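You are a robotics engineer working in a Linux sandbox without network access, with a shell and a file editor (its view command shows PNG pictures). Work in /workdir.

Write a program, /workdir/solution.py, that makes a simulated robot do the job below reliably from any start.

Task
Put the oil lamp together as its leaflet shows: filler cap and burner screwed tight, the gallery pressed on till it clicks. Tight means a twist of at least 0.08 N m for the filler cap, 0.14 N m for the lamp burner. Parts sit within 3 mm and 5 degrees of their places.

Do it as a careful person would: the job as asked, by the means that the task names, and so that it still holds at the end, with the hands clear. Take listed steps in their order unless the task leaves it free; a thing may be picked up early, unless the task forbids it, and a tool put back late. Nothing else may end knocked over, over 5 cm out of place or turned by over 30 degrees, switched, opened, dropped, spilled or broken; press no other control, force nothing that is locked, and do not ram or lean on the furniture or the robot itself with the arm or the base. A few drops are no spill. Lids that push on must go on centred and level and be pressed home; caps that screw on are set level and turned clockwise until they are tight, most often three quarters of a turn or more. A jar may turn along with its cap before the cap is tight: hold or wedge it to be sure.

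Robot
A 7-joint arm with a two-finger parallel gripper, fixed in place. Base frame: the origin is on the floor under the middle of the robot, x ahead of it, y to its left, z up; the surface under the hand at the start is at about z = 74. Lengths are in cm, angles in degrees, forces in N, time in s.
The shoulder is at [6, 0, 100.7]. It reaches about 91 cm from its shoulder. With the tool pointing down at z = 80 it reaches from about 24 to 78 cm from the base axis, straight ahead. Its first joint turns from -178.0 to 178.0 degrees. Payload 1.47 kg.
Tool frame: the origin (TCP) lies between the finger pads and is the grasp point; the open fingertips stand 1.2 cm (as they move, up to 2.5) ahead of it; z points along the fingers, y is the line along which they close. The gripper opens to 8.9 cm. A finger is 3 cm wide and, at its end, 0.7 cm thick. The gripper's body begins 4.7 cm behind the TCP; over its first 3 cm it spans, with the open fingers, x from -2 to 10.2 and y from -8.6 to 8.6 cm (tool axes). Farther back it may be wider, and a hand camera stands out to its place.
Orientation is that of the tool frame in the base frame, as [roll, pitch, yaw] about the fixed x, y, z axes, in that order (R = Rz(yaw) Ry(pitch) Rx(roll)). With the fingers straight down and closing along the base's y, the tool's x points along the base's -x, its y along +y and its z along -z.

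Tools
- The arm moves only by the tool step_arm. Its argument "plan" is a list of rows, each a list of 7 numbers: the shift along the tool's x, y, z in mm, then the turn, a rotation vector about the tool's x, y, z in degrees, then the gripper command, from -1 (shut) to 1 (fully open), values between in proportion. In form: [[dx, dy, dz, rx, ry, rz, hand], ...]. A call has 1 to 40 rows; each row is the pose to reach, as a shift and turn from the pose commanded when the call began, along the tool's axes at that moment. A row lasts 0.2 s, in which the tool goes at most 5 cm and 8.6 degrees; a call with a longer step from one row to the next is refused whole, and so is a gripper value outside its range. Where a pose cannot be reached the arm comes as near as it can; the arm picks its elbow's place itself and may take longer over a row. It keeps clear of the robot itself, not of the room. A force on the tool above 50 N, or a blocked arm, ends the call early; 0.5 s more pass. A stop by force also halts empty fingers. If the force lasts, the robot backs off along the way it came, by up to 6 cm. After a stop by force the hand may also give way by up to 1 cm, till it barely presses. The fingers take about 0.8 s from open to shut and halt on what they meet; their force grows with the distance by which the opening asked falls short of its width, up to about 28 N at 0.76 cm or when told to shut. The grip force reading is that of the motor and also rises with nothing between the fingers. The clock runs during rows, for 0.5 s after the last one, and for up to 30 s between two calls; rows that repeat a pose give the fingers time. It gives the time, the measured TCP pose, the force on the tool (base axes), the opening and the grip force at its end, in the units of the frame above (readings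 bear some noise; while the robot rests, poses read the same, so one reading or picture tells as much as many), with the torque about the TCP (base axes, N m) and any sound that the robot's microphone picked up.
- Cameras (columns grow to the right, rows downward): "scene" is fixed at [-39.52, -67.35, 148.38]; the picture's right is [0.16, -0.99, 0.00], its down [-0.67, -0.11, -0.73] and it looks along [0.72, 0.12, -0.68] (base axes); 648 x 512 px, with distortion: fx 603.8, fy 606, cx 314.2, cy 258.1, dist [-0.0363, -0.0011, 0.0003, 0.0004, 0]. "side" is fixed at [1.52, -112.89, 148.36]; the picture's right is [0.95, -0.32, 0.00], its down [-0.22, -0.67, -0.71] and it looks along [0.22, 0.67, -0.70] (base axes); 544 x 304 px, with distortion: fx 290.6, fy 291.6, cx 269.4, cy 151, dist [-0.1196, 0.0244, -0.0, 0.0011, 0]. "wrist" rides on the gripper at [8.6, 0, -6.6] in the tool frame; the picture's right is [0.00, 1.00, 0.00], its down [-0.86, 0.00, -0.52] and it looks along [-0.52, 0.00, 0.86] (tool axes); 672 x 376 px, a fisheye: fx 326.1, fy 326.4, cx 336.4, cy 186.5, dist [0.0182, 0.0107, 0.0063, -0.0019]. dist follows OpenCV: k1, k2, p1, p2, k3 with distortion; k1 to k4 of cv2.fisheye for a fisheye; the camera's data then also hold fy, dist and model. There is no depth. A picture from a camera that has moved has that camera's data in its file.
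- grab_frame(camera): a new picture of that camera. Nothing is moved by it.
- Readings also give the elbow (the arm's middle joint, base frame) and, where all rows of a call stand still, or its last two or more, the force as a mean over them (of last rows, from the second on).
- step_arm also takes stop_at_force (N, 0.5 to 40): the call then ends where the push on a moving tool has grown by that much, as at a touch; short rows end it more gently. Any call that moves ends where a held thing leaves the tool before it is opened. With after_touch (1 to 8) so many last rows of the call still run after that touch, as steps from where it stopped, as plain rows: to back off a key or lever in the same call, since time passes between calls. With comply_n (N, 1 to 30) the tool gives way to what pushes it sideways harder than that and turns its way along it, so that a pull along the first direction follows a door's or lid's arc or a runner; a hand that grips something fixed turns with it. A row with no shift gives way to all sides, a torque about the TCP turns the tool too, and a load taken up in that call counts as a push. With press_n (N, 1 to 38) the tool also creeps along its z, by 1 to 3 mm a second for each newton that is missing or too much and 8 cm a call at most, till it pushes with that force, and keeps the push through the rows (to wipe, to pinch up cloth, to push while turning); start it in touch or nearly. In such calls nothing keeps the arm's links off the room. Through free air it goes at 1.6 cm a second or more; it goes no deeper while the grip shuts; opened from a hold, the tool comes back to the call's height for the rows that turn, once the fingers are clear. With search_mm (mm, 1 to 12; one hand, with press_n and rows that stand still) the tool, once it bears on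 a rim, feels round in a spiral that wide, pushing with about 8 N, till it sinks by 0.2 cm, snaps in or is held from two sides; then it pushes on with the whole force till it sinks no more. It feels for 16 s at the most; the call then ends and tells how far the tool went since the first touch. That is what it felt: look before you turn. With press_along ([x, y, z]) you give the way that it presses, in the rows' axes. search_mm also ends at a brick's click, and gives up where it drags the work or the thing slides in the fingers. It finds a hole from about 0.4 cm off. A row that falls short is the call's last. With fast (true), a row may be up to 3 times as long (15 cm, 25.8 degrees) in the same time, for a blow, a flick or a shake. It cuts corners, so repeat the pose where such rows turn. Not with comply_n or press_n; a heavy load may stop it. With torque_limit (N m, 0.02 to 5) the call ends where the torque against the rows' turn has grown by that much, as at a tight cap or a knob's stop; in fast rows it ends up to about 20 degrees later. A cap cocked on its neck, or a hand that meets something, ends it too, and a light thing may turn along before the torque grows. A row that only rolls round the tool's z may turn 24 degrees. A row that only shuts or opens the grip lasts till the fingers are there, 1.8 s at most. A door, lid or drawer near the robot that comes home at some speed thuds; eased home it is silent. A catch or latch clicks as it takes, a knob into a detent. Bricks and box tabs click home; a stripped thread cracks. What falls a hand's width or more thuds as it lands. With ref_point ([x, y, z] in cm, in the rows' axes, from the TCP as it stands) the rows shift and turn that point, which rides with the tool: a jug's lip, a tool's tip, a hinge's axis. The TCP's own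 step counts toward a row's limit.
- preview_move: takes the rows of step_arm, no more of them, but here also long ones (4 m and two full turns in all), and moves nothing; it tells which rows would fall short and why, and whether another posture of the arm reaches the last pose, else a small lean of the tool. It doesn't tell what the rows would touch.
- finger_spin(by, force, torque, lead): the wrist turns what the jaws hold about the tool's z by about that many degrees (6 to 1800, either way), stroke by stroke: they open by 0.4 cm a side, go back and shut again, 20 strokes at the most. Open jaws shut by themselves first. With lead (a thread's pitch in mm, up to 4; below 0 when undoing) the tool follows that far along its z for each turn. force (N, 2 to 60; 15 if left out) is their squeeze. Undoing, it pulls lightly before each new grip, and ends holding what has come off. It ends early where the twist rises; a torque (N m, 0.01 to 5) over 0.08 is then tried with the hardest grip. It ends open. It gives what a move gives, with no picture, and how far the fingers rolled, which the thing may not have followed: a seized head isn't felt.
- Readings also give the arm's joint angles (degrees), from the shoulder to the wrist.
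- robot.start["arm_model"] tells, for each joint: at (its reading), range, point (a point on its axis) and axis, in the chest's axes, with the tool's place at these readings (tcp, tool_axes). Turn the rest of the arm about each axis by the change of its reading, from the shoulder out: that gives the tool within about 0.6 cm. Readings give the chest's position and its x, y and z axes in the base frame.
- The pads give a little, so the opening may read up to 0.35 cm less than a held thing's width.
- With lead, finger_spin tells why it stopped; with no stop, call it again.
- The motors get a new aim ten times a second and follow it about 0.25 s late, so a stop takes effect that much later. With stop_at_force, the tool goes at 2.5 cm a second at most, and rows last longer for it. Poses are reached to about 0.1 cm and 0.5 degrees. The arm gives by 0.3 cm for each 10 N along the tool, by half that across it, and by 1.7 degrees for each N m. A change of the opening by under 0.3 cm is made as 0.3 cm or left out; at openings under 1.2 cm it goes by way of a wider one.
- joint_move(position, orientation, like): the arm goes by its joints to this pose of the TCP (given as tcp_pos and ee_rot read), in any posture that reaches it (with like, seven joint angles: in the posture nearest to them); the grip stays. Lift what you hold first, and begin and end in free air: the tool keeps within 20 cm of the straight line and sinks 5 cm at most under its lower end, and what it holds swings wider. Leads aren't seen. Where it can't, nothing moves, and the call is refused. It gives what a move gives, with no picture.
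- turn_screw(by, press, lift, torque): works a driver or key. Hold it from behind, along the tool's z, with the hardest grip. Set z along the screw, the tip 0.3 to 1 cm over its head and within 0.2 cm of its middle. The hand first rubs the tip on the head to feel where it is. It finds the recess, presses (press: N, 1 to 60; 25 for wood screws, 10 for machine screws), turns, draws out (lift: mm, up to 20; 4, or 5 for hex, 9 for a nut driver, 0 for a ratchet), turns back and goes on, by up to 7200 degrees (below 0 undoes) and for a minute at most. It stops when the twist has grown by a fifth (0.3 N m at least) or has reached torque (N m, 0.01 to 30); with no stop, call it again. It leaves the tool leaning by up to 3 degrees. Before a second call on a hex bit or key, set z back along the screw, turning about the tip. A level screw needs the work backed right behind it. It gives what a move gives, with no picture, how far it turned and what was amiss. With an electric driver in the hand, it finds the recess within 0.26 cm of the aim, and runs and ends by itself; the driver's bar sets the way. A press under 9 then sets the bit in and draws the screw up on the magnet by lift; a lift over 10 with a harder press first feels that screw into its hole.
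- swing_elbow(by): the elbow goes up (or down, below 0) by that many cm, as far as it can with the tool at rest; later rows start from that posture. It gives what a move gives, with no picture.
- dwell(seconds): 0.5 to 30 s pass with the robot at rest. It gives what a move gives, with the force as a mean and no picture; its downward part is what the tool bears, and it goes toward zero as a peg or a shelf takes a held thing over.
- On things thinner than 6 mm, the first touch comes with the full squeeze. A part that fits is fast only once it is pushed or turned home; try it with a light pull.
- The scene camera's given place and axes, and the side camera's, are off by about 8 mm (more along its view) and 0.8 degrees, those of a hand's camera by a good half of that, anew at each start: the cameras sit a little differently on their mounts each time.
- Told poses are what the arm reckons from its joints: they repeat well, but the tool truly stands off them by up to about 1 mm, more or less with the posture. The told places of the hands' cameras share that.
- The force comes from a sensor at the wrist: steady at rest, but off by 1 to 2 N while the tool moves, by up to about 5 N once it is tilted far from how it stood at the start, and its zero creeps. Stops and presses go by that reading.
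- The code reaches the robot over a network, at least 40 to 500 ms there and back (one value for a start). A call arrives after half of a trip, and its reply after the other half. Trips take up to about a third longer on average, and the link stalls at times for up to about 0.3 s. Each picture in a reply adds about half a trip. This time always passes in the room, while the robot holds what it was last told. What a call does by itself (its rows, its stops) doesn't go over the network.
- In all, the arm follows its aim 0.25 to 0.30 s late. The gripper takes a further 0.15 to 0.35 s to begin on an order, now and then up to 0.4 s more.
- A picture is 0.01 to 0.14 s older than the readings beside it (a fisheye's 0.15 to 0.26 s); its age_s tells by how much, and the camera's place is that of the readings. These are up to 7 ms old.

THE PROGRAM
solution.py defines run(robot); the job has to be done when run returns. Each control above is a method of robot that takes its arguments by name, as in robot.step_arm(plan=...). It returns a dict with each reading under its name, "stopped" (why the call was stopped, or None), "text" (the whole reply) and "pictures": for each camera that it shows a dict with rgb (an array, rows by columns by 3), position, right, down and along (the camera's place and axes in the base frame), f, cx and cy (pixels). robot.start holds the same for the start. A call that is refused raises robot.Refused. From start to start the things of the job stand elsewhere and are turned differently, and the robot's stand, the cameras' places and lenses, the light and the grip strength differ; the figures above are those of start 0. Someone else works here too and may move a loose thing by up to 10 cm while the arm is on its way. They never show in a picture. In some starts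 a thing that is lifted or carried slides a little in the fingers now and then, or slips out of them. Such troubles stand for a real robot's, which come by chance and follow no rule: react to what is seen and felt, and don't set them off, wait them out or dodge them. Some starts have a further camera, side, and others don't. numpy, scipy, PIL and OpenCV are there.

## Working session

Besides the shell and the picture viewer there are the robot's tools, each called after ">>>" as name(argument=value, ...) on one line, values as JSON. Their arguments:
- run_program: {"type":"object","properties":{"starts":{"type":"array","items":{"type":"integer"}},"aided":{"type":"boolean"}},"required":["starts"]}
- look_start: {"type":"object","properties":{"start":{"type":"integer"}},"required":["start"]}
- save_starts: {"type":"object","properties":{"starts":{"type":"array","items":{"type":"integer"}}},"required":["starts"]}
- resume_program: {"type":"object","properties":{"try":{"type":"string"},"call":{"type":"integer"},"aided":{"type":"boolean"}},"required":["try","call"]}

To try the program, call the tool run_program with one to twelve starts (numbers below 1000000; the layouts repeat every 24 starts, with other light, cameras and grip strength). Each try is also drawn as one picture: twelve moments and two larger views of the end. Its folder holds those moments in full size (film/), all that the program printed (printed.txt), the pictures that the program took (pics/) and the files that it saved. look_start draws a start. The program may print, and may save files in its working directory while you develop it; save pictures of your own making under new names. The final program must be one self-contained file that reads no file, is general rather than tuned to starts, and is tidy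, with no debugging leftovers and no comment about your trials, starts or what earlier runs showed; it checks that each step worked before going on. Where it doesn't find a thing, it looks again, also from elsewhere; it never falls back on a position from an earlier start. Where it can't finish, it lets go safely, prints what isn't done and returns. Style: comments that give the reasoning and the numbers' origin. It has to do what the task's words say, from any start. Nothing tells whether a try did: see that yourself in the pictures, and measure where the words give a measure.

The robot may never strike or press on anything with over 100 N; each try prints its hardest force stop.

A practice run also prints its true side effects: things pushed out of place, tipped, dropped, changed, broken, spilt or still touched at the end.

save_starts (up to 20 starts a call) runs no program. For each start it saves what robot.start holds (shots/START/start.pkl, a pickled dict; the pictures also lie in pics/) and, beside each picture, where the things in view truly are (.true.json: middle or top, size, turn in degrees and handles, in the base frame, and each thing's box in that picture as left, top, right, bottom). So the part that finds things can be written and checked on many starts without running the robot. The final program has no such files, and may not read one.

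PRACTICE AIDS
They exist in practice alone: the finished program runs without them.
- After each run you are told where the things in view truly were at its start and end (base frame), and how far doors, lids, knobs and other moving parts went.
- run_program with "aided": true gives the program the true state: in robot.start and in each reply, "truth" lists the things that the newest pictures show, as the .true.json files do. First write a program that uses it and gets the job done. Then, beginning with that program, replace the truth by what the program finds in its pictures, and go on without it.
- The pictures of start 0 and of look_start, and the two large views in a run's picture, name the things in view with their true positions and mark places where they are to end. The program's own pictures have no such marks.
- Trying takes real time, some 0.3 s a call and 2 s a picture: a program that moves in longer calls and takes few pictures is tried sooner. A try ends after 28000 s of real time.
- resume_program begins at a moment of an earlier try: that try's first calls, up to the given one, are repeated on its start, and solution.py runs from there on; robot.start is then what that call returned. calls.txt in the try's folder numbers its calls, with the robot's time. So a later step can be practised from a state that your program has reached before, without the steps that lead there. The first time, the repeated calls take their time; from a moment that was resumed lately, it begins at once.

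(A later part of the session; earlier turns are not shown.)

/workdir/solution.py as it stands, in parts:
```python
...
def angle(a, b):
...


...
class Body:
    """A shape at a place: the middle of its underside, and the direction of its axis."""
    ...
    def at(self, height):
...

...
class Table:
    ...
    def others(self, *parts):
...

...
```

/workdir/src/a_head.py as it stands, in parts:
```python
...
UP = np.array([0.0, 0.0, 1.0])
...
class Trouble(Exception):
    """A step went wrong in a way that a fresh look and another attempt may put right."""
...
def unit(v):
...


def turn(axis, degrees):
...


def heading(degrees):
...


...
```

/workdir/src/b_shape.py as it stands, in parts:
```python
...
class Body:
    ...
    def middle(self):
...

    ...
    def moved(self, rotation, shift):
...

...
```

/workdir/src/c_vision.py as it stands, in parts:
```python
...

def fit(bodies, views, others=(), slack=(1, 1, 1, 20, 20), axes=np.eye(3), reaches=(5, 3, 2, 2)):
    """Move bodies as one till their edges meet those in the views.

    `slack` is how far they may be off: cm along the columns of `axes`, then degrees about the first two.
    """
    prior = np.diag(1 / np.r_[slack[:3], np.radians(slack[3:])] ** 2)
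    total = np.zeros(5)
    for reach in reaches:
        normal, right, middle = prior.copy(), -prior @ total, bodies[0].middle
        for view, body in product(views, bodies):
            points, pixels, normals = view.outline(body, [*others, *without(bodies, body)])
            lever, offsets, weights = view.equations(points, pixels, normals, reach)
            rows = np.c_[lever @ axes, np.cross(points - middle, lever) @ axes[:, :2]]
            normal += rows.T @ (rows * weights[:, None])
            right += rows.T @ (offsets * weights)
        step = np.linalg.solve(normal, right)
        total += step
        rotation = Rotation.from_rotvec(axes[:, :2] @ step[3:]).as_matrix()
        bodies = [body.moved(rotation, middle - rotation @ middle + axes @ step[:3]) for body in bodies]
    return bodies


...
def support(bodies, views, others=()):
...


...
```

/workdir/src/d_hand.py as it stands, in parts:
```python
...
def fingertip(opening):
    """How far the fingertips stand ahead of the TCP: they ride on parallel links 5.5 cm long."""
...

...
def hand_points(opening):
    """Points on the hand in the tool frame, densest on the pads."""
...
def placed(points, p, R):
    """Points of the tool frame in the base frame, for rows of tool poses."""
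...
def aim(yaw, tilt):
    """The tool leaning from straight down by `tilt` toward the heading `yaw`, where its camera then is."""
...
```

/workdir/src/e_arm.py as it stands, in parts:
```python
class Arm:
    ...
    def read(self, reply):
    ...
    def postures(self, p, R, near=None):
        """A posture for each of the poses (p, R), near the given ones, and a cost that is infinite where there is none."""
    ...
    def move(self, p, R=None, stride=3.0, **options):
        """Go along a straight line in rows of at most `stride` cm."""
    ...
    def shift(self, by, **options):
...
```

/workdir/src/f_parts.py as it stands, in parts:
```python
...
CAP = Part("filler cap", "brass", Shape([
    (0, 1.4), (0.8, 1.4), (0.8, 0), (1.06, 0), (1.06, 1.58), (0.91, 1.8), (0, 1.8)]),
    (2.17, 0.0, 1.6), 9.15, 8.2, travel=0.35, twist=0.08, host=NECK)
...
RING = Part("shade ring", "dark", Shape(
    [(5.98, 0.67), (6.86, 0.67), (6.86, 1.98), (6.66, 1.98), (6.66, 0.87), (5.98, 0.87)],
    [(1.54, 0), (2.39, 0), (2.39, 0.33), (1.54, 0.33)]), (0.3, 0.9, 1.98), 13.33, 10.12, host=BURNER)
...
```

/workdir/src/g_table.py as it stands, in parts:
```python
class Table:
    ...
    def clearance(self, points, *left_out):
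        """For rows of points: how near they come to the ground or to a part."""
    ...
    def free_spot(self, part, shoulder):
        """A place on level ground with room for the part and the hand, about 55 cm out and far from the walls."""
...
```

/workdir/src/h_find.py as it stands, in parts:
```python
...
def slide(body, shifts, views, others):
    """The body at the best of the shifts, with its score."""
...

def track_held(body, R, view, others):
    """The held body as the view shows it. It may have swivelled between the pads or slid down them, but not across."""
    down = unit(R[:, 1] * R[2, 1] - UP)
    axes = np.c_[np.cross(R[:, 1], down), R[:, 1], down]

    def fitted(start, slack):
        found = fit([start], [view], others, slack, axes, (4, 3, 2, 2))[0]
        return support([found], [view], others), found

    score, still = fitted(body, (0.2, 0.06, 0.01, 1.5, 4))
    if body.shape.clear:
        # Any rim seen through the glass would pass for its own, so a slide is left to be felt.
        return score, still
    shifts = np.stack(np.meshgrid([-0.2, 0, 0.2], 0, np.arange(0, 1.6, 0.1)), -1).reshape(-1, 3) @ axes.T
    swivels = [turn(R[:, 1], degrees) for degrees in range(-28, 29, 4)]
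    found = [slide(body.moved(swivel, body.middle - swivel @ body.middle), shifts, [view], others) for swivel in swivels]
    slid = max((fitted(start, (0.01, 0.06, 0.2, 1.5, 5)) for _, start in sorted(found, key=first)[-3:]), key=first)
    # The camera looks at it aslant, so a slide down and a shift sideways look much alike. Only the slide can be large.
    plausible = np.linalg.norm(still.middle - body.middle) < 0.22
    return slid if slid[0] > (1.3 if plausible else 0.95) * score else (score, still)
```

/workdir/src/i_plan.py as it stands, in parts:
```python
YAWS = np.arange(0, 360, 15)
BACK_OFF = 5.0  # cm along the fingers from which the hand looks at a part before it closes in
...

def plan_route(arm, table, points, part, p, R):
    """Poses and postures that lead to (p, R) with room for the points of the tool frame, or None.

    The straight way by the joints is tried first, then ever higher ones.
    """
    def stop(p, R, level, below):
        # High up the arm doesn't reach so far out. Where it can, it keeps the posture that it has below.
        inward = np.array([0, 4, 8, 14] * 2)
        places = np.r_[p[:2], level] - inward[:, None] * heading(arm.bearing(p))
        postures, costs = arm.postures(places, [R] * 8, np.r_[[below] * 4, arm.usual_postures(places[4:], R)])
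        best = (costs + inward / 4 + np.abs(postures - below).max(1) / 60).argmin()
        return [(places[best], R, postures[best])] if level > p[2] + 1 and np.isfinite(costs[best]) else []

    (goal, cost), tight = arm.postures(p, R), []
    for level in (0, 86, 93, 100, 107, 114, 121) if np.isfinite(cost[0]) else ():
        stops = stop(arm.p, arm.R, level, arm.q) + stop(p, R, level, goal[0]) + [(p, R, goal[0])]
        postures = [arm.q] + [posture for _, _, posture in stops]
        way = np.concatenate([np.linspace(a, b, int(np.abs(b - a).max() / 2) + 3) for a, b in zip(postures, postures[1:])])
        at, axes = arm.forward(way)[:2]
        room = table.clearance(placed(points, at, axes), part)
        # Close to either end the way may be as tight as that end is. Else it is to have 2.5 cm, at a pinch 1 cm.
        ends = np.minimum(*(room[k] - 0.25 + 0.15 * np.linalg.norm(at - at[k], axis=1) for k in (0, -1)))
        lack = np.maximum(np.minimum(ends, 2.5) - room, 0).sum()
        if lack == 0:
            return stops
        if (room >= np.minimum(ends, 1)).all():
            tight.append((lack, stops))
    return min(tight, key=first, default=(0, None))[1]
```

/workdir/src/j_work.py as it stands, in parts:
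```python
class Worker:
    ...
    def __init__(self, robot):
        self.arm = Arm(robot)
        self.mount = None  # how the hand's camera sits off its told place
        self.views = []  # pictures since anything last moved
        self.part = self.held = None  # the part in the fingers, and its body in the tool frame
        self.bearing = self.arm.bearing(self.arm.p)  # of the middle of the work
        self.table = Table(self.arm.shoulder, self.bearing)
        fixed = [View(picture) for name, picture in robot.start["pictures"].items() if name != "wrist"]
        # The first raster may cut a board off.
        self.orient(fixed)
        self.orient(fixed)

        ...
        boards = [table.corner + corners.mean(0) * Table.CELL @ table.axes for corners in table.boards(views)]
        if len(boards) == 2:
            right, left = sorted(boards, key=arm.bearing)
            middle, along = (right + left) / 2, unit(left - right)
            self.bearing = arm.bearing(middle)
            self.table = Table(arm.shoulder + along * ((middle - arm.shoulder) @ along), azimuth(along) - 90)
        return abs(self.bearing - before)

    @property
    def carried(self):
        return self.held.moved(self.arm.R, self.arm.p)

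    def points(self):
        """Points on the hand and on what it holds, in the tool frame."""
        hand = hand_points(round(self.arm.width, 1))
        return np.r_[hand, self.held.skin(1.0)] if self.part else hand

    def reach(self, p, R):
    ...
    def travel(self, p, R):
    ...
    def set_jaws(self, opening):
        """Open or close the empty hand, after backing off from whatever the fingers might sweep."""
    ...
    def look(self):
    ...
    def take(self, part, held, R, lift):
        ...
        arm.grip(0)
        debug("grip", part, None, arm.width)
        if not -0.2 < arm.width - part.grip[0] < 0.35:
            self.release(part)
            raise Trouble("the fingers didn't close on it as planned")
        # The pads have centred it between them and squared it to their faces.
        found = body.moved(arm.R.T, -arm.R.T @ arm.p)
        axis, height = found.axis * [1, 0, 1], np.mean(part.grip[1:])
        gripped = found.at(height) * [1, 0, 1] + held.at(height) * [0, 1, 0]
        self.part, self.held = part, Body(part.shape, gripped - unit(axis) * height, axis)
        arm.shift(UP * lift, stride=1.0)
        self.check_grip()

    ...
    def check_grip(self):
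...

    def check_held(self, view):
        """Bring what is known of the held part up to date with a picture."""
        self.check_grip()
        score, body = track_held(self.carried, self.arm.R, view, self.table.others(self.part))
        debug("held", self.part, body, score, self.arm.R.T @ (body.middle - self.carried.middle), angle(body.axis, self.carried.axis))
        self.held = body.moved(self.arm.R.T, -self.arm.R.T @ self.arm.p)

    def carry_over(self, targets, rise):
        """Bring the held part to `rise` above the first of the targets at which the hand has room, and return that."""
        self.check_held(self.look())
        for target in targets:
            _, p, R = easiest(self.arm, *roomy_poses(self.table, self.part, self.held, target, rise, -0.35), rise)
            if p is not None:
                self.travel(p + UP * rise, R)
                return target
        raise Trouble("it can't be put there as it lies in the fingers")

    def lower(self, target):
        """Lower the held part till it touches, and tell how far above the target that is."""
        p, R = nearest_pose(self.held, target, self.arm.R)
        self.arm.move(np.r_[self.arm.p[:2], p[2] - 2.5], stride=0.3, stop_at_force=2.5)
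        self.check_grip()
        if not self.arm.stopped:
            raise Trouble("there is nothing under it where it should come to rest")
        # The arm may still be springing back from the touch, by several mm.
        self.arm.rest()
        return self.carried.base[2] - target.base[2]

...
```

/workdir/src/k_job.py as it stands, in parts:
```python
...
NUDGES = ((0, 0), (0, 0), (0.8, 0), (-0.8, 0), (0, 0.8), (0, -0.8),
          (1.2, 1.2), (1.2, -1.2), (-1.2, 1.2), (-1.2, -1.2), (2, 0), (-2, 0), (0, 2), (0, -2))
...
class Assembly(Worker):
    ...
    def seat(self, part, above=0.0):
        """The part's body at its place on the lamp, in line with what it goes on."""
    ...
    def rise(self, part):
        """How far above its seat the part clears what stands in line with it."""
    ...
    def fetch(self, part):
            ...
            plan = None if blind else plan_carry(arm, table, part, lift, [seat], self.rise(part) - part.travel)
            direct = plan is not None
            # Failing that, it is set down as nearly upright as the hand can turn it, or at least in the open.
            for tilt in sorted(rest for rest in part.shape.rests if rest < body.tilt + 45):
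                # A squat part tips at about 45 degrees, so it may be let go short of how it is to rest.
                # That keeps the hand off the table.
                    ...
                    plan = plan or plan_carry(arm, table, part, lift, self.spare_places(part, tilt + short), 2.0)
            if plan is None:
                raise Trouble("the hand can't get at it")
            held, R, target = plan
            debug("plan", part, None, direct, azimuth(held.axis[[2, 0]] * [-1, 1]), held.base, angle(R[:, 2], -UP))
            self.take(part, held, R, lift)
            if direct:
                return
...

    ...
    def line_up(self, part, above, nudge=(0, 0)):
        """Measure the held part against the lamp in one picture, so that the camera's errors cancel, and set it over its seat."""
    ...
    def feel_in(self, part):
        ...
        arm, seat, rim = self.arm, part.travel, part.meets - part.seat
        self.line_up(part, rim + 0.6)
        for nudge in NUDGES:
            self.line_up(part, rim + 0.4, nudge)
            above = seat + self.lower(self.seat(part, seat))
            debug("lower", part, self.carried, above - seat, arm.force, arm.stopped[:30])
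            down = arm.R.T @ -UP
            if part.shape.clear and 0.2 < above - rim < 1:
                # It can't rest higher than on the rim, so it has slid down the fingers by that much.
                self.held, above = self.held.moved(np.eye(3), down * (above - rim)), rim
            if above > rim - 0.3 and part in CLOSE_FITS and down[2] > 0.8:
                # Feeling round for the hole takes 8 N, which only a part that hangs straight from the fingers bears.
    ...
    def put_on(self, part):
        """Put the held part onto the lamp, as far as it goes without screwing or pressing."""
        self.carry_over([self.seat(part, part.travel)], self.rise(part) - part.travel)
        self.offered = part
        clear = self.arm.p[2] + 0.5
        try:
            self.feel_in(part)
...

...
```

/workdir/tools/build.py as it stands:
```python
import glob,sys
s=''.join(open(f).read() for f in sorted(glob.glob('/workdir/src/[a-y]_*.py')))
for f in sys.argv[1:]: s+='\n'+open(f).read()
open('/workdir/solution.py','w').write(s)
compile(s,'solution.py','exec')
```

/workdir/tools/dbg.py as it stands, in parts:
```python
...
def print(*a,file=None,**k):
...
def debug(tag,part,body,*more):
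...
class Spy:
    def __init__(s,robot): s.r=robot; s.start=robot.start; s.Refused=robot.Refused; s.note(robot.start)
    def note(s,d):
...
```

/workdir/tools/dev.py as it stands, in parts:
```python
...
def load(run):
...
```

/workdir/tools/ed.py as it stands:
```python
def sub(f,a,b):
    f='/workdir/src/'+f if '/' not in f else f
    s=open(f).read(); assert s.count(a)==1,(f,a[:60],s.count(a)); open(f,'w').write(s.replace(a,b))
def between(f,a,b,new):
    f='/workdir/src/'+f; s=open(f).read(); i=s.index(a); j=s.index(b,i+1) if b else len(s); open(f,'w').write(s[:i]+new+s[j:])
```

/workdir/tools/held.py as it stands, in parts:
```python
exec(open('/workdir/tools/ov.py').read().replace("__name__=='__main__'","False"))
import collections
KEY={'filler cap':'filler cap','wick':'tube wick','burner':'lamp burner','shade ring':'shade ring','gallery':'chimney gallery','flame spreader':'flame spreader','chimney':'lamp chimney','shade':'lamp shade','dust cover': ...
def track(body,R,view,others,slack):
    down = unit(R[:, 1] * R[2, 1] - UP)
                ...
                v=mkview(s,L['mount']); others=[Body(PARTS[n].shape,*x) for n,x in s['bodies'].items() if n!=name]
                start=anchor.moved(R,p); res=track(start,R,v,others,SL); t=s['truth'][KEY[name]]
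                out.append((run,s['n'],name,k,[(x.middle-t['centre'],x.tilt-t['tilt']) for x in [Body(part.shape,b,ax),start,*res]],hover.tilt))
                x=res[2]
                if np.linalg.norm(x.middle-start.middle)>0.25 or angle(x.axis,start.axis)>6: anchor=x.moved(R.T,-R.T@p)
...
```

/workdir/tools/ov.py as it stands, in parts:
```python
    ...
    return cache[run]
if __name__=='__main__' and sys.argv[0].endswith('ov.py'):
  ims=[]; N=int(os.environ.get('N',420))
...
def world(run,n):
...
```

```bash
cd /workdir; cat > tools/held2.py <<'EOF'
import pickle,numpy as np
O=sum((pickle.load(open(f'/tmp/held{k}.pkl','rb')) for k in (0,1)),[])
print('cols: logged, anchor, variants; rms xy (clipped .4) *100 / rms tilt (clipped 8)')
for name in dict.fromkeys(o[2] for o in O):
  for up in (1,0):
    S=[o for o in O if o[2]==name and o[3]>1 and (o[5]<1)==up]
    if not S: continue
    e=np.array([[min(np.linalg.norm(x[0][:2]),.4) for x in o[4]] for o in S]); t=np.array([[min(abs(x[1]),8) for x in o[4]] for o in S])
    print(f'{name[-8:]:8s} {"up" if up else "tl"} {len(S):3d}',(np.sqrt((e**2).mean(0))*100).round().astype(int),'>.2:',(e>.2).sum(0),np.sqrt((t**2).mean(0)).round(1))
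EOF
python3 tools/held2.py
```

```text
cols: logged, anchor, variants; rms xy (clipped .4) *100 / rms tilt (clipped 8)
ller cap up  56 [ 9  8 10 10  7  8  7 14] >.2: [4 1 2 2 1 1 1 8] [0.9 0.4 1.  1.  1.  0.8 0.8 0.7]
ller cap tl  20 [12  7 15 14 14 14 14 15] >.2: [2 0 4 4 4 4 4 4] [1.9 1.5 2.2 2.6 2.2 2.1 2.1 2.2]
wick     up  59 [ 9  7  9  9  8  8  7 13] >.2: [2 0 1 1 0 0 0 6] [0.4 0.4 0.5 0.5 0.4 0.5 0.5 0.6]
wick     tl   6 [ 9 14  8  9  8  8  9  6] >.2: [0 2 0 0 0 0 0 0] [8. 8. 8. 8. 8. 8. 8. 8.]
burner   up  41 [ 8  8  8  8  8  8  8 10] >.2: [0 1 0 0 0 0 0 2] [0.5 0.4 0.7 0.7 0.8 0.7 0.8 0.8]
burner   tl  20 [ 6 10  8  7  7  7  7 10] >.2: [0 0 0 0 0 0 0 0] [0.6 0.7 1.  0.9 1.  0.9 0.8 0.8]
ade ring up  72 [17 21 20 20 19 19 20 22] >.2: [16 32 26 27 24 25 28 34] [2.2 1.9 1.9 1.9 1.8 1.8 1.8 2.1]
ade ring tl  15 [22 22 24 24 23 24 24 24] >.2: [5 5 6 6 6 6 6 7] [3.2 3.1 3.2 3.2 3.2 3.2 3.2 3.2]
gallery  up  58 [7 8 7 7 8 7 7 9] >.2: [0 0 0 0 0 0 0 2] [0.6 0.5 0.6 0.6 0.6 0.6 0.6 0.4]
gallery  tl   1 [7 9 8 8 7 7 8 9] >.2: [0 0 0 0 0 0 0 0] [0.  0.  0.1 0.1 0.  0.  0.1 0. ]
spreader up  50 [ 9  7 10 10  8  9  8 16] >.2: [ 0  0  2  1  0  0  0 12] [0.6 0.5 0.6 0.6 0.6 0.5 0.6 0.5]
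spreader tl  21 [24 20 20 20 20 20 19 22] >.2: [9 4 4 4 5 5 4 7] [5.1 4.6 5.  5.  5.1 5.  5.  5.2]
chimney  up  61 [ 9 11 10 10 10 10 10 11] >.2: [0 2 0 1 1 1 2 2] [0.6 0.4 0.6 0.6 0.6 0.6 0.5 0.4]
chimney  tl   2 [10 12 13 13 13 13 12 12] >.2: [0 0 0 0 0 0 0 0] [1.7 1.6 1.8 1.8 1.8 1.8 1.8 1.6]
shade    up  66 [ 9 10  9  9  9  9  9 11] >.2: [3 2 1 1 1 1 1 1] [0.5 0.6 0.5 0.5 0.5 0.5 0.5 0.8]
shade    tl   4 [4 6 4 4 4 4 4 6] >.2: [0 0 0 0 0 0 0 0] [0.4 0.4 0.5 0.5 0.4 0.4 0.4 0.4]
st cover up  55 [11  8 10  9 11 10 10 12] >.2: [0 0 0 0 0 0 0 6] [2.  0.3 1.7 1.7 1.5 0.7 0.6 0.8]
st cover tl  11 [12 12 12 12 13 12 13 12] >.2: [0 0 0 0 0 0 0 0] [3.2 0.8 1.7 1.6 1.2 0.9 0.8 0.8]
```

```bash
cd /workdir; for r in 037_start131 037_start120 038_start123 038_start135 038_start136 037_start143; do echo == $r; grep -E "(held|lower|ease|hover|grip) ring" runs/$r/log.txt | sed -E 's/ +/ /g; s/stopped in.*//; s/\[ /[/g; s/ \]/]/g; s/^ ?[0-9]+ [0-9]+s //' | head -8 | cut -c1-110; done
```

```text
== 037_start131
hover ring e[0.05 -0.01 0.09] tilt 0/0 0.36
grip ring 0.35
held ring e[0.07 0.08 0.2] tilt 1/1 T[0.11 0.01 -0.2] 0.27 [0.03 -0.1 0.] 1.26
held ring e[0.05 0.17 0.27] tilt 1/2 T[0.09 -0.15 -0.27] 0.24 [0.06 -0.09 0.] 1.07
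held ring e[0.12 0.17 0.27] tilt 1/2 T[0.15 -0.12 -0.28] 0.28 [0.03 -0.04 0.] 1.29
lower ring e[0.07 0.2 0.07] tilt 0/3 3.26 [-0.7 1.4 -0.4] 
held ring e[0.02 0.16 0.25] tilt 1/2 T[0.06 -0.13 -0.26] 0.35 [-0.04 0.02 0.] 1.09
lower ring e[0.07 0.12 0.22] tilt 0/1 3.31 [-0.8 0.2 -1.2] 
== 037_start120
hover ring e[0.03 0.03 0.09] tilt 0/0 0.37
grip ring 0.41
held ring e[-0.2 -0.05 -0.19] tilt 0/1 T[-0.18 0.1 0.19] 0.33 [-0.2 -0.01 0.39] 0.39
held ring e[-0.14 0.04 -0.12] tilt 1/1 T[-0.13 0.07 0.11] 0.32 [0.05 -0.03 0.] 0.77
held ring e[-0.13 0.03 -0.19] tilt 0/1 T[-0.12 0.07 0.19] 0.33 [0.03 -0.02 -0.] 0.31
lower ring e[-0.17 0.01 -0.35] tilt 0/2 -0.36 [0.1 0.4 -0.5] 
== 038_start123
hover ring e[-0.02 0.01 0.09] tilt 0/0 0.34
grip ring 0.36
held ring e[-0.26 -0.12 -0.2] tilt 0/1 T[-0.25 0.14 0.2] 0.31 [-0.2 -0.01 0.39] 0.36
held ring e[-0.26 0.08 -0.16] tilt 1/1 T[-0.2 0.18 0.16] 0.32 [0.06 -0.01 -0.] 1.16
held ring e[-0.16 0.04 -0.05] tilt 1/1 T[-0.12 0.12 0.05] 0.33 [0.07 0. -0.] 0.47
lower ring e[-0.17 0.08 -0.34] tilt 0/3 -0.25 [0.6 -0.2 -0.3] 
== 038_start135
hover ring e[0. -0.14 0.09] tilt 0/0 0.39
grip ring 0.48
held ring e[0.04 -0.11 0.2] tilt 1/1 T[0.07 0.09 -0.2] 0.29 [0.05 -0.14 0.] 1.00
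held ring e[-0.3 -0.04 -0.03] tilt 1/7 T[-0.18 0.24 0.04] 0.13 [-0.18 0.01 1.23] 0.53
held ring e[-0.23 -0.15 -0.06] tilt 1/7 T[-0.06 0.27 0.07] 0.14 [0.01 -0. -0.] 0.78
lower ring e[-0.16 0.02 -0.97] tilt 0/2 -0.88 [-0.4 0.2 -0.7] 
== 038_start136
hover ring e[-0.02 -0.07 0.09] tilt 0/0 0.33
grip ring 0.48
held ring e[-0.08 -0.16 -0.08] tilt 1/1 T[-0.12 0.12 0.08] 0.28 [0. -0.01 0.35] 0.48
held ring e[-0.12 -0.1 -0.04] tilt 1/1 T[-0.02 0.16 0.04] 0.35 [0.02 -0.06 0.] 1.17
held ring e[-0.12 0.02 -0.1] tilt 0/1 T[-0.1 0.06 0.1] 0.34 [-0.03 -0. -0.] 0.21
lower ring e[-0.11 0.02 -0.17] tilt 0/1 -0.18 [0.2 0.3 -0.8] 
== 037_start143
hover ring e[-0.06 0.09 0.09] tilt 0/0 0.38
grip ring 0.40
held ring e[-0.02 0.03 0.18] tilt 2/1 T[-0.01 -0.04 -0.18] 0.30 [0.08 -0.12 0.] 1.58
held ring e[0.12 0.05 0.29] tilt 1/1 T[0.1 -0.08 -0.29] 0.32 [0.03 -0.05 0.] 0.98
held ring e[0.03 0.1 0.2] tilt 1/1 T[-0. -0.09 -0.2] 0.33 [-0.03 0.01 0.] 0.39
lower ring e[0.05 0.12 0.17] tilt 0/2 3.26 [1.2 1.2 0.2] 
held ring e[0.04 0.06 0.2] tilt 0/1 T[0.02 -0.06 -0.2] 0.34 [0.01 -0. 0.] 0.39
lower ring e[0.07 0.12 0.01] tilt 0/2 0.10 [0.4 0.6 0.] 
```

```bash
cd /workdir; export OMP_NUM_THREADS=1 OPENBLAS_NUM_THREADS=1; cat > /tmp/e.py <<'EOF'
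exec(open('/workdir/tools/ed.py').read())
f='c_vision.py'
sub(f,'''reaches=(5, 3, 2, 2)):
    """Move bodies as one till their edges meet those in the views.

    `slack` is how far they may be off: cm along the columns of `axes`, then degrees about the first two.
    """''','''reaches=(5, 3, 2, 2), pivot=None):
    """Move bodies as one till their edges meet those in the views.

    `slack` is how far they may be off: cm along the columns of `axes`, then degrees about the first two,
    laid through the pivot or else the middle.
    """''')
sub(f,'''-prior @ total, bodies[0].middle
''','''-prior @ total, bodies[0].middle if pivot is None else pivot
''')
EOF
python3 /tmp/e.py; cat tools/dev.py | head -5; python3 - <<'EOF'
s=open('/workdir/tools/held.py').read()
a=s.index('def track('); b=s.index('out=[]')
s=s[:a]+'''def track(body,R,view,others,slack,pads):
    down = unit(R[:, 1] * R[2, 1] - UP)
    axes = np.c_[np.cross(R[:, 1], down), R[:, 1], down]
    def fitted(start, slack):
        found = fit([start], [view], others, slack, axes, (4, 3, 2, 2),pads)[0]
        return support([found], [view], others), found
    res=[fitted(body,s) for s in slack]
    if body.shape.clear: return [r[1] for r in res]
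    shifts = np.stack(np.meshgrid([-0.2, 0, 0.2], 0, np.arange(0, 1.6, 0.1)), -1).reshape(-1, 3) @ axes.T
    swivels = [turn(R[:, 1], degrees) for degrees in range(-28, 29, 4)]
    if body.shape is RING.shape: swivels=[turn(R[:, 1], a)@turn(np.cross(UP,body.middle-pads),d) for a in range(-16,17,4) for d in (0,4,8,12)]
    found = [slide(body.moved(swivel, pads - swivel @ pads), shifts, [view], others) for swivel in swivels]
    slid = max((fitted(start, (0.01, 0.06, 0.2, 2, 5)) for _, start in sorted(found, key=first)[-3:]), key=first)
    return [slid[1] if slid[0] > (1.3 if np.linalg.norm(st.middle - body.middle) < 0.22 else 0.95) * sc else st for sc,st in res]
SL=[(0.2,0.06,0.01,1.5,4),(0.1,0.06,0.01,1,1.5),(0.08,0.06,0.05,1,1.5),(0.08,0.06,0.08,1,2),(0.05,0.04,0.08,1,1.5),(0.08,0.06,0.05,2,1.5)]
'''+s[b:]
s=s.replace("res=track(start,R,v,others,SL)","res=track(start,R,v,others,SL,p+R[:,2]*(fingertip(s['w'])-0.6))")
open('/workdir/tools/held.py','w').write(s)
EOF
(python3 tools/held.py 0 > /tmp/h0.txt 2>&1 &); python3 tools/held.py 1; sleep 25; cat /tmp/h0.txt; python3 tools/held2.py
```

```text
import sys,pickle,glob,json,os,time
sys.path.insert(0,'/workdir/tools')
from mont import mont
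for f in sorted(glob.glob('/workdir/src/[a-y]_*.py')): exec(compile(open(f).read(),f,'exec'))
np.set_printoptions(precision=3,suppress=True,linewidth=170)
cols: logged, anchor, variants; rms xy (clipped .4) *100 / rms tilt (clipped 8)
ller cap up  56 [ 9  8 10 10  8  8  7  8] >.2: [4 1 2 2 1 1 1 1] [0.9 0.4 1.  0.8 0.8 0.9 0.8 0.9]
ller cap tl  20 [12 11 17 17 17 17 16 17] >.2: [2 2 5 5 5 5 5 5] [1.9 1.4 3.1 3.  3.  3.1 3.  3. ]
wick     up  59 [9 7 9 9 8 8 8 8] >.2: [2 0 1 1 0 0 0 0] [0.4 0.4 0.5 0.5 0.5 0.4 0.4 0.4]
wick     tl   6 [ 9 14  8  9  8  8  8  8] >.2: [0 2 0 0 0 0 0 0] [8. 8. 8. 8. 8. 8. 8. 8.]
burner   up  41 [8 8 8 8 8 8 8 8] >.2: [0 1 0 0 0 0 0 0] [0.5 0.4 0.7 0.7 0.7 0.7 0.7 0.7]
burner   tl  20 [ 6 10  7  7  7  7  7  7] >.2: [0 0 0 0 0 0 0 0] [0.6 0.7 1.2 1.1 1.1 1.2 1.2 1.2]
ade ring up  72 [17 18 16 16 15 15 16 15] >.2: [16 24 12 12 12 12 13 11] [2.2 1.7 1.3 1.3 1.2 1.2 1.2 1.2]
ade ring tl  15 [22 17 17 17 16 16 16 16] >.2: [5 4 2 3 3 3 3 3] [3.2 1.5 1.1 1.1 1.1 1.  1.  1.1]
gallery  up  58 [7 8 7 7 7 8 7 7] >.2: [0 0 0 0 0 0 0 0] [0.6 0.5 0.6 0.6 0.6 0.6 0.6 0.6]
gallery  tl   1 [7 9 8 8 7 7 7 7] >.2: [0 0 0 0 0 0 0 0] [0.  0.  0.1 0.1 0.  0.  0.1 0. ]
spreader up  50 [ 9  7 10 10  9  8  8  9] >.2: [0 0 2 2 0 0 0 0] [0.6 0.5 0.6 0.5 0.6 0.6 0.6 0.5]
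spreader tl  21 [24 22 23 23 22 23 24 24] >.2: [9 7 8 8 8 8 9 9] [5.1 4.8 5.3 5.2 5.2 5.3 5.2 5.3]
chimney  up  61 [ 9 11 10 10 10 10 10 10] >.2: [0 2 1 1 1 1 1 1] [0.6 0.4 0.5 0.5 0.5 0.5 0.5 0.5]
chimney  tl   2 [10 12 13 13 13 12 12 13] >.2: [0 0 0 0 0 0 0 0] [1.7 1.6 1.8 1.8 1.8 1.8 1.7 1.7]
shade    up  66 [ 9 13 13 13 13 13 13 13] >.2: [3 6 5 5 5 5 5 5] [0.5 0.7 1.  1.3 1.3 1.3 1.2 0.9]
shade    tl   4 [4 6 4 4 4 4 4 4] >.2: [0 0 0 0 0 0 0 0] [0.4 0.4 0.5 0.5 0.5 0.4 0.4 0.5]
st cover up  55 [11  8 10  9 10 11 10 10] >.2: [0 0 0 0 0 0 0 0] [2.  0.3 1.7 0.8 0.8 1.  0.7 0.7]
st cover tl  11 [12 12 12 12 12 13 13 12] >.2: [0 0 0 0 0 0 0 0] [3.2 0.8 1.6 1.  0.9 1.  0.9 1. ]
```

```bash
cd /workdir; export OMP_NUM_THREADS=1 OPENBLAS_NUM_THREADS=1; python3 - <<'EOF'
s=open('/workdir/tools/held.py').read()
a=s.index('def track('); b=s.index('out=[]')
s=s[:a]+'''def track(body,R,view,others,slack,p):
    down = unit(R[:, 1] * R[2, 1] - UP)
    axes = np.c_[np.cross(R[:, 1], down), R[:, 1], down]
    lever=R[:,1]*((body.middle-p)@R[:,1]); pads=body.middle-lever
    def fitted(start, slack):
        found = fit([start], [view], others, slack, axes, (4, 3, 2, 2),pads)[0]
        return support([found], [view], others), found
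    res=[fitted(body,s) for s in slack]
    if body.shape.clear: return [r[1] for r in res]*3
    shifts = np.stack(np.meshgrid([-0.2, 0, 0.2], 0, np.arange(0, 1.6, 0.1)), -1).reshape(-1, 3) @ axes.T
    swivels = [turn(R[:, 1], degrees) for degrees in range(-28, 29, 4)]
    if body.shape is RING.shape: swivels=[turn(R[:, 1], a)@turn(np.cross(UP,lever),d) for a in range(-28,29,4) for d in (0,4,8,12)]
    found = [slide(body.moved(swivel, pads - swivel @ pads), shifts, [view], others) for swivel in swivels]
    slid = max((fitted(start, (0.01, 0.06, 0.2, 1.5, 5)) for _, start in sorted(found, key=first)[-3:]), key=first)
    return [slid[1] if slid[0] > (k if np.linalg.norm(st.middle - body.middle) < 0.22 else 0.95) * sc else st for k in (1.15,1.3,1.5) for sc,st in res]
SL=[(0.2,0.06,0.01,1.5,4),(0.1,0.06,0.08,1,1.5),(0.06,0.06,0.06,1,1.5)]
'''+s[b:]
s=s.replace("p+R[:,2]*(fingertip(s['w'])-0.6))","p)").replace("x=res[2]","x=res[4]")
open('/workdir/tools/held.py','w').write(s)
EOF
(python3 tools/held.py 0 > /tmp/h0.txt 2>&1 &); python3 tools/held.py 1; sleep 25; cat /tmp/h0.txt; python3 tools/held2.py
```

```text
cols: logged, anchor, variants; rms xy (clipped .4) *100 / rms tilt (clipped 8)
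ller cap up  56 [ 9  8 10  8  8 10  8  8 10  8  8] >.2: [4 1 2 1 1 2 1 1 2 1 1] [0.9 0.4 0.9 0.8 0.8 1.  0.8 0.8 1.  0.8 0.8]
ller cap tl  20 [12  7 16 16 15 15 15 15 15 13 12] >.2: [2 0 6 6 6 5 5 5 4 3 2] [1.9 1.5 2.8 2.7 2.7 2.8 2.7 2.7 2.3 1.9 1.9]
wick     up  59 [9 7 9 8 8 9 8 8 9 8 8] >.2: [2 0 1 0 0 1 0 0 1 0 0] [0.4 0.4 0.5 0.4 0.4 0.5 0.4 0.4 0.5 0.4 0.4]
wick     tl   6 [9 7 5 6 6 5 6 6 5 6 6] >.2: [0 0 0 0 0 0 0 0 0 0 0] [8. 8. 8. 8. 8. 8. 8. 8. 8. 8. 8.]
burner   up  41 [ 8  9 10 10 10  8  8  9  8  8  8] >.2: [0 1 0 0 2 0 0 0 0 0 0] [0.5 0.4 0.9 0.9 1.  0.7 0.7 0.8 0.6 0.6 0.6]
burner   tl  20 [ 6 10  9  8  8  7  7  7  7  8  8] >.2: [0 0 0 0 0 0 0 0 0 0 0] [0.6 0.7 0.9 0.9 0.9 1.  0.9 0.9 1.  0.9 0.9]
ade ring up  72 [17 19 17 17 17 17 17 17 17 16 17] >.2: [16 26 18 17 17 18 17 17 17 16 16] [2.2 1.7 1.1 1.1 1.1 1.1 1.1 1.1 1.1 1.1 1.1]
ade ring tl  15 [22 18 18 18 17 18 17 17 16 16 16] >.2: [5 4 4 4 3 3 3 4 2 2 3] [3.2 1.4 2.3 2.3 2.3 1.  0.9 1.  1.  0.9 1. ]
gallery  up  58 [7 8 7 8 7 7 8 7 7 8 7] >.2: [0 0 0 0 0 0 0 0 0 0 0] [0.6 0.5 0.6 0.6 0.6 0.6 0.6 0.6 0.6 0.6 0.6]
gallery  tl   1 [7 9 8 7 7 8 7 7 8 7 7] >.2: [0 0 0 0 0 0 0 0 0 0 0] [0.  0.  0.1 0.  0.  0.1 0.  0.  0.1 0.  0. ]
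spreader up  50 [ 9  7 10  8  9 10  8  8 10  8  8] >.2: [0 0 2 0 1 2 0 0 2 0 0] [0.6 0.5 0.6 0.5 0.5 0.6 0.5 0.5 0.6 0.5 0.5]
spreader tl  21 [24 20 22 20 21 20 20 19 20 20 19] >.2: [9 4 6 5 6 4 5 4 4 4 4] [5.1 4.6 5.1 5.  5.2 5.  5.  5.  4.4 4.7 4.7]
chimney  up  61 [ 9 11 10 10 10 10 10 10 10 10 10] >.2: [0 2 0 0 1 0 0 1 0 0 1] [0.6 0.4 0.6 0.5 0.6 0.6 0.5 0.6 0.6 0.5 0.6]
chimney  tl   2 [10 12 13 13 13 13 13 13 13 13 13] >.2: [0 0 0 0 0 0 0 0 0 0 0] [1.7 1.6 1.8 1.8 1.8 1.8 1.8 1.8 1.8 1.8 1.8]
shade    up  66 [ 9 10  9  9  9  9  9  9  9  8  9] >.2: [3 2 1 1 1 1 1 1 1 1 1] [0.5 0.6 0.7 0.7 0.7 0.6 0.5 0.7 0.6 0.6 0.5]
shade    tl   4 [4 6 4 4 4 4 4 4 4 4 4] >.2: [0 0 0 0 0 0 0 0 0 0 0] [0.4 0.4 0.5 0.4 0.4 0.5 0.4 0.4 0.5 0.4 0.4]
st cover up  55 [11  8 10 11 11 10 11 10 10 11 10] >.2: [0 0 0 0 4 0 0 0 0 0 0] [2.  0.3 1.7 0.7 0.7 1.7 0.7 0.7 1.7 0.7 0.7]
st cover tl  11 [12 12 12 13 12 12 13 12 12 13 12] >.2: [0 0 0 0 0 0 0 0 0 0 0] [3.2 0.8 1.6 0.8 0.9 1.6 0.8 0.9 1.6 0.8 0.9]
```

```bash
cd /workdir; cat > /tmp/e.py <<'EOF'
exec(open('/workdir/tools/ed.py').read())
between('h_find.py','def track_held(',None,'''def track_held(body, p, R, view, others):
    """The held body as the view shows it. It may have swivelled between the pads or slid down them, but not across."""
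    down = unit(R[:, 1] * R[2, 1] - UP)
    axes = np.c_[np.cross(R[:, 1], down), R[:, 1], down]
    # Held by its rim, the ring may also droop about the pads.
    lever = R[:, 1] * ((body.middle - p) @ R[:, 1])
    pads, droops = body.middle - lever, range(0, 13, 4) if np.linalg.norm(lever) > 1 else (0,)

    def fitted(start, slack):
        found = fit([start], [view], others, slack, axes, (4, 3, 2, 2), pads)[0]
        return support([found], [view], others), found

    score, still = fitted(body, (0.1, 0.06, 0.07, 1, 1.5))
    if body.shape.clear:
        # Any rim seen through the glass would pass for its own, so a slide is left to be felt.
        return score, still
    shifts = np.stack(np.meshgrid([-0.2, 0, 0.2], 0, np.arange(0, 1.6, 0.1)), -1).reshape(-1, 3) @ axes.T
    swivels = [turn(R[:, 1], degrees) @ turn(np.cross(UP, lever), droop) for degrees in range(-28, 29, 4) for droop in droops]
    found = [slide(body.moved(swivel, pads - swivel @ pads), shifts, [view], others) for swivel in swivels]
    slid = max((fitted(start, (0.01, 0.06, 0.2, 1.5, 5)) for _, start in sorted(found, key=first)[-3:]), key=first)
    # The camera looks at it aslant, so a slide down and a shift sideways look much alike. Only the slide can be large.
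    plausible = np.linalg.norm(still.middle - body.middle) < 0.22
    return slid if slid[0] > (1.45 if plausible else 0.95) * score else (score, still)
''')
f='j_work.py'
sub(f,'''in the tool frame
        self.bearing''','''in the tool frame
        self.gripped = None  # that body as it was when taken, or when it last slid
        self.bearing''')
sub(f,'''        gripped = found.at(height) * [1, 0, 1] + held.at(height) * [0, 1, 0]
        self.part, self.held = part, Body(part.shape, gripped - unit(axis) * height, axis)
''','''        pinch = found.at(height) * [1, 0, 1] + held.at(height) * [0, 1, 0]
        self.part = part
        self.held = self.gripped = Body(part.shape, pinch - unit(axis) * height, axis)
''')
between(f,'    def check_held(','    def carry_over(','''    def check_held(self, view):
        """Bring what is known of the held part up to date with a picture."""
        self.check_grip()
        p, R = self.arm.p, self.arm.R
        score, body = track_held(self.gripped.moved(R, p), p, R, view, self.table.others(self.part))
        debug("held", self.part, body, score, R.T @ (body.middle - self.carried.middle), angle(body.axis, self.carried.axis))
        self.held = body.moved(R.T, -R.T @ p)
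        # Small corrections aren't built on: the camera's errors would add up from look to look.
        if np.linalg.norm(self.held.middle - self.gripped.middle) > 0.25 or angle(self.held.axis, self.gripped.axis) > 6:
            self.gripped = self.held

''')
f='k_job.py'
sub(f,'''        self.line_up(part, rim + 0.6)
        for nudge in NUDGES:
''','''        self.line_up(part, rim + 0.6)
        bodies = dict(self.table.bodies)
        for nudge in NUDGES:
            # Each look at the lamp starts afresh, so that the errors of one point of view don't add up.
            self.table.bodies.update(bodies)
''')
sub(f,'''                self.held, above = self.held.moved(np.eye(3), down * (above - rim)), rim
''','''                self.held = self.gripped = self.held.moved(np.eye(3), down * (above - rim))
                above = rim
''')
EOF
python3 /tmp/e.py; python3 tools/build.py tools/dbg.py; sed -i 's/if not self.arm.stopped:/if not self.arm.stopped:/' src/j_work.py; grep -n "turn(np.cross(UP, lever)" solution.py | head -2; python3 - <<'EOF'
exec(open('/workdir/tools/dev.py').read())
print(turn(np.zeros(3),0))
EOF
```

```text
1005:    swivels = [turn(R[:, 1], degrees) @ turn(np.cross(UP, lever), droop) for degrees in range(-28, 29, 4) for droop in droops]
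[[1. 0. 0.]
 [0. 1. 0.]
 [0. 0. 1.]]
```

```bash
cd /workdir; export OMP_NUM_THREADS=1 OPENBLAS_NUM_THREADS=1; cat > /tmp/e.py <<'EOF'
exec(open('/workdir/tools/ed.py').read())
sub('i_plan.py','def plan_route(','''def plan_push(arm, table, part):
    """A tool pose behind the part, and a push of the shut fingers from there that brings it nearest to the open."""
    body, hand, spot = table.bodies[part], hand_points(0.0), table.free_spot(part, arm.shoulder)
    skin, steps, found = body.skin(0.7), np.linspace(0, 1, 6)[:, None], []
    for yaw, tilt, side in product(YAWS, (0, 25, 50), (1, -1)):
        R = aim(yaw, tilt)
        push = side * 7 * R[:, 1]
        # The fingers' backs start half a cm behind it, and their lowest corner is as high over the ground.
        tip = body.middle - unit(push) * (((body.middle - skin) @ unit(push)).max() + 1.85)
        tip[2] = skin[:, 2].min() + 0.5 + 1.5 * np.sin(np.radians(tilt))
        p = tip - fingertip(0) * R[:, 2]
        gaps = (table.clearance(placed(hand, p - steps * BACK_OFF * R[:, 2], R)),
                table.clearance(placed(hand, p + steps * push, R), part),
                table.clearance(skin + 0.4 * UP + (steps * push)[:, None], part))
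        if np.min(gaps) > 0.15 and table.read(table.top, body.middle + 1.5 * push):
            cost = arm.postures([p, p + push], [R, R])[1].max() + np.linalg.norm(body.middle + push - spot)
            found.append((cost, (p, R, push)))
    return min((entry for entry in found if np.isfinite(entry[0])), key=first, default=(0, None))[1]


def plan_route(''')
sub('j_work.py','''    @property
    def holding(self):''','''    def push_aside(self, part):
        """If there is a way, push the part toward the open with the shut fingers."""
        arm, plan = self.arm, plan_push(self.arm, self.table, part)
        if plan:
            p, R, push = plan
            debug("push", part, None, push, angle(R[:, 2], -UP))
            self.set_jaws(0.0)
            self.travel(p - BACK_OFF * R[:, 2], R)
            arm.move(p, R, stride=0.5, stop_at_force=5)
            if not arm.stopped:
                arm.shift(push, stride=0.5, stop_at_force=5)
            arm.shift(-0.05 * push - BACK_OFF * R[:, 2], stride=1.0)

    @property
    def holding(self):''')
f='k_job.py'
sub(f,'''            if plan is None:
                raise Trouble("the hand can't get at it")
''','''            if plan is None:
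                if not on_lamp:
                    self.push_aside(part)
                raise Trouble("the hand can't get at it where it lies")
''')
sub(f,'''        self.carry_over([self.seat(part, part.travel)], self.rise(part) - part.travel)
        self.offered = part
''','''        self.offered = part
        self.carry_over([self.seat(part, part.travel)], self.rise(part) - part.travel)
''')
s=open('/workdir/tools/dbg.py').read()
if 'RESUMED' not in s:
    s=s.replace("s.r=robot; s.start=robot.start;","s.r=robot; s.start=robot.start if 'scene' in robot.start.get('pictures',{}) and 'joint angles' in robot.start else {**robot.start,**robot.dwell(seconds=0.5),'pictures':robot.grab_frame(camera='scene')['pictures']}; RESUMED=0;")
    open('/workdir/tools/dbg.py','w').write(s)
EOF
python3 /tmp/e.py; python3 tools/build.py tools/dbg.py; python3 - <<'EOF'
exec(open('/workdir/tools/ov.py').read().replace("__name__=='__main__'","False"))
w,s=world('038_start132',424); t=w.table; t0=time.time(); print(t.bodies[CAP].middle,t.bodies[CAP].axis,t.free_spot(CAP,w.arm.shoulder)); print(plan_push(w.arm,t,CAP),time.time()-t0)
EOF
```

```text
[ 68.146 -28.977  75.06 ] [0.937 0.348 0.019] [ 52.099 -18.389  74.   ]
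None 1.2402935028076172
```

```bash
cd /workdir; export OMP_NUM_THREADS=1 OPENBLAS_NUM_THREADS=1; cat > /tmp/e.py <<'EOF'
exec(open('/workdir/tools/ed.py').read())
f='i_plan.py'
sub(f,'''for yaw, tilt, side in product(YAWS, (0, 25, 50), (1, -1)):''','''for yaw, tilt, side, short in product(YAWS, (0, 20, 35, 50), (1, -1), (0, 0.8)):''')
sub(f,'''        tip = body.middle - unit(push) * (''','''        tip = body.middle - short * heading(yaw) - unit(push) * (''')
EOF
python3 /tmp/e.py; python3 tools/build.py tools/dbg.py; python3 - <<'EOF'
exec(open('/workdir/tools/ov.py').read().replace("__name__=='__main__'","False"))
w,s=world('038_start132',424); t=w.table; t0=time.time(); print(plan_push(w.arm,t,CAP),time.time()-t0)
table=t;part=CAP;body=t.bodies[CAP];hand=hand_points(0.0);skin, steps = body.skin(0.7), np.linspace(0, 1, 6)[:, None]
for yaw, tilt, side, short in product((75,90,105), (0, 20, 35, 50), (1, -1), (0.8,)):
        R = aim(yaw, tilt)
        push = side * 7 * R[:, 1]
        tip = body.middle - short * heading(yaw) - unit(push) * (((body.middle - skin) @ unit(push)).max() + 1.85)
        tip[2] = skin[:, 2].min() + 0.5 + 1.5 * np.sin(np.radians(tilt))
        p = tip - fingertip(0) * R[:, 2]
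        gaps = (table.clearance(placed(hand, p - steps * BACK_OFF * R[:, 2], R)),
                table.clearance(placed(hand, p + steps * push, R), part),
                table.clearance(skin + 0.4 * UP + (steps * push)[:, None], part))
        print(yaw,tilt,side,np.min(gaps,1),w.arm.postures([p, p + push], [R, R])[1])
EOF
```

```text
None 3.075772762298584
75 0 1 [-0.461 -0.555  0.383] [0.367   inf]
75 0 -1 [-0.461 -0.6    0.305] [1.263 0.368]
75 20 1 [0.2   0.04  0.383] [0.715   inf]
75 20 -1 [0.483 0.    0.305] [  inf 0.731]
75 35 1 [ 0.483 -0.243  0.383] [1.012   inf]
75 35 -1 [-0.243 -0.193  0.305] [  inf 0.947]
75 50 1 [-0.272 -0.265  0.383] [inf inf]
75 50 -1 [-0.228 -0.213  0.305] [inf inf]
90 0 1 [-0.4   -0.6    0.383] [0.65  inf]
90 0 -1 [-0.4   -0.6    0.383] [1.34  0.658]
90 20 1 [0.483 0.28  0.383] [1.208   inf]
90 20 -1 [0.483 0.28  0.383] [  inf 1.021]
90 35 1 [-0.16  -0.175  0.383] [inf inf]
90 35 -1 [-0.12  -0.175  0.383] [inf inf]
90 50 1 [-0.272 -0.243  0.383] [inf inf]
90 50 -1 [-0.186 -0.228  0.383] [inf inf]
105 0 1 [-0.443 -0.6    0.383] [1.065   inf]
105 0 -1 [-0.529 -0.6    0.383] [1.358 1.09 ]
105 20 1 [0.483 0.04  0.383] [inf inf]
105 20 -1 [0.08  0.04  0.383] [inf inf]
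105 35 1 [-0.16  -0.16   0.383] [inf inf]
105 35 -1 [ 0.483 -0.175  0.383] [inf inf]
105 50 1 [-0.203 -0.213  0.383] [inf inf]
105 50 -1 [-0.139 -0.243  0.383] [inf inf]
```

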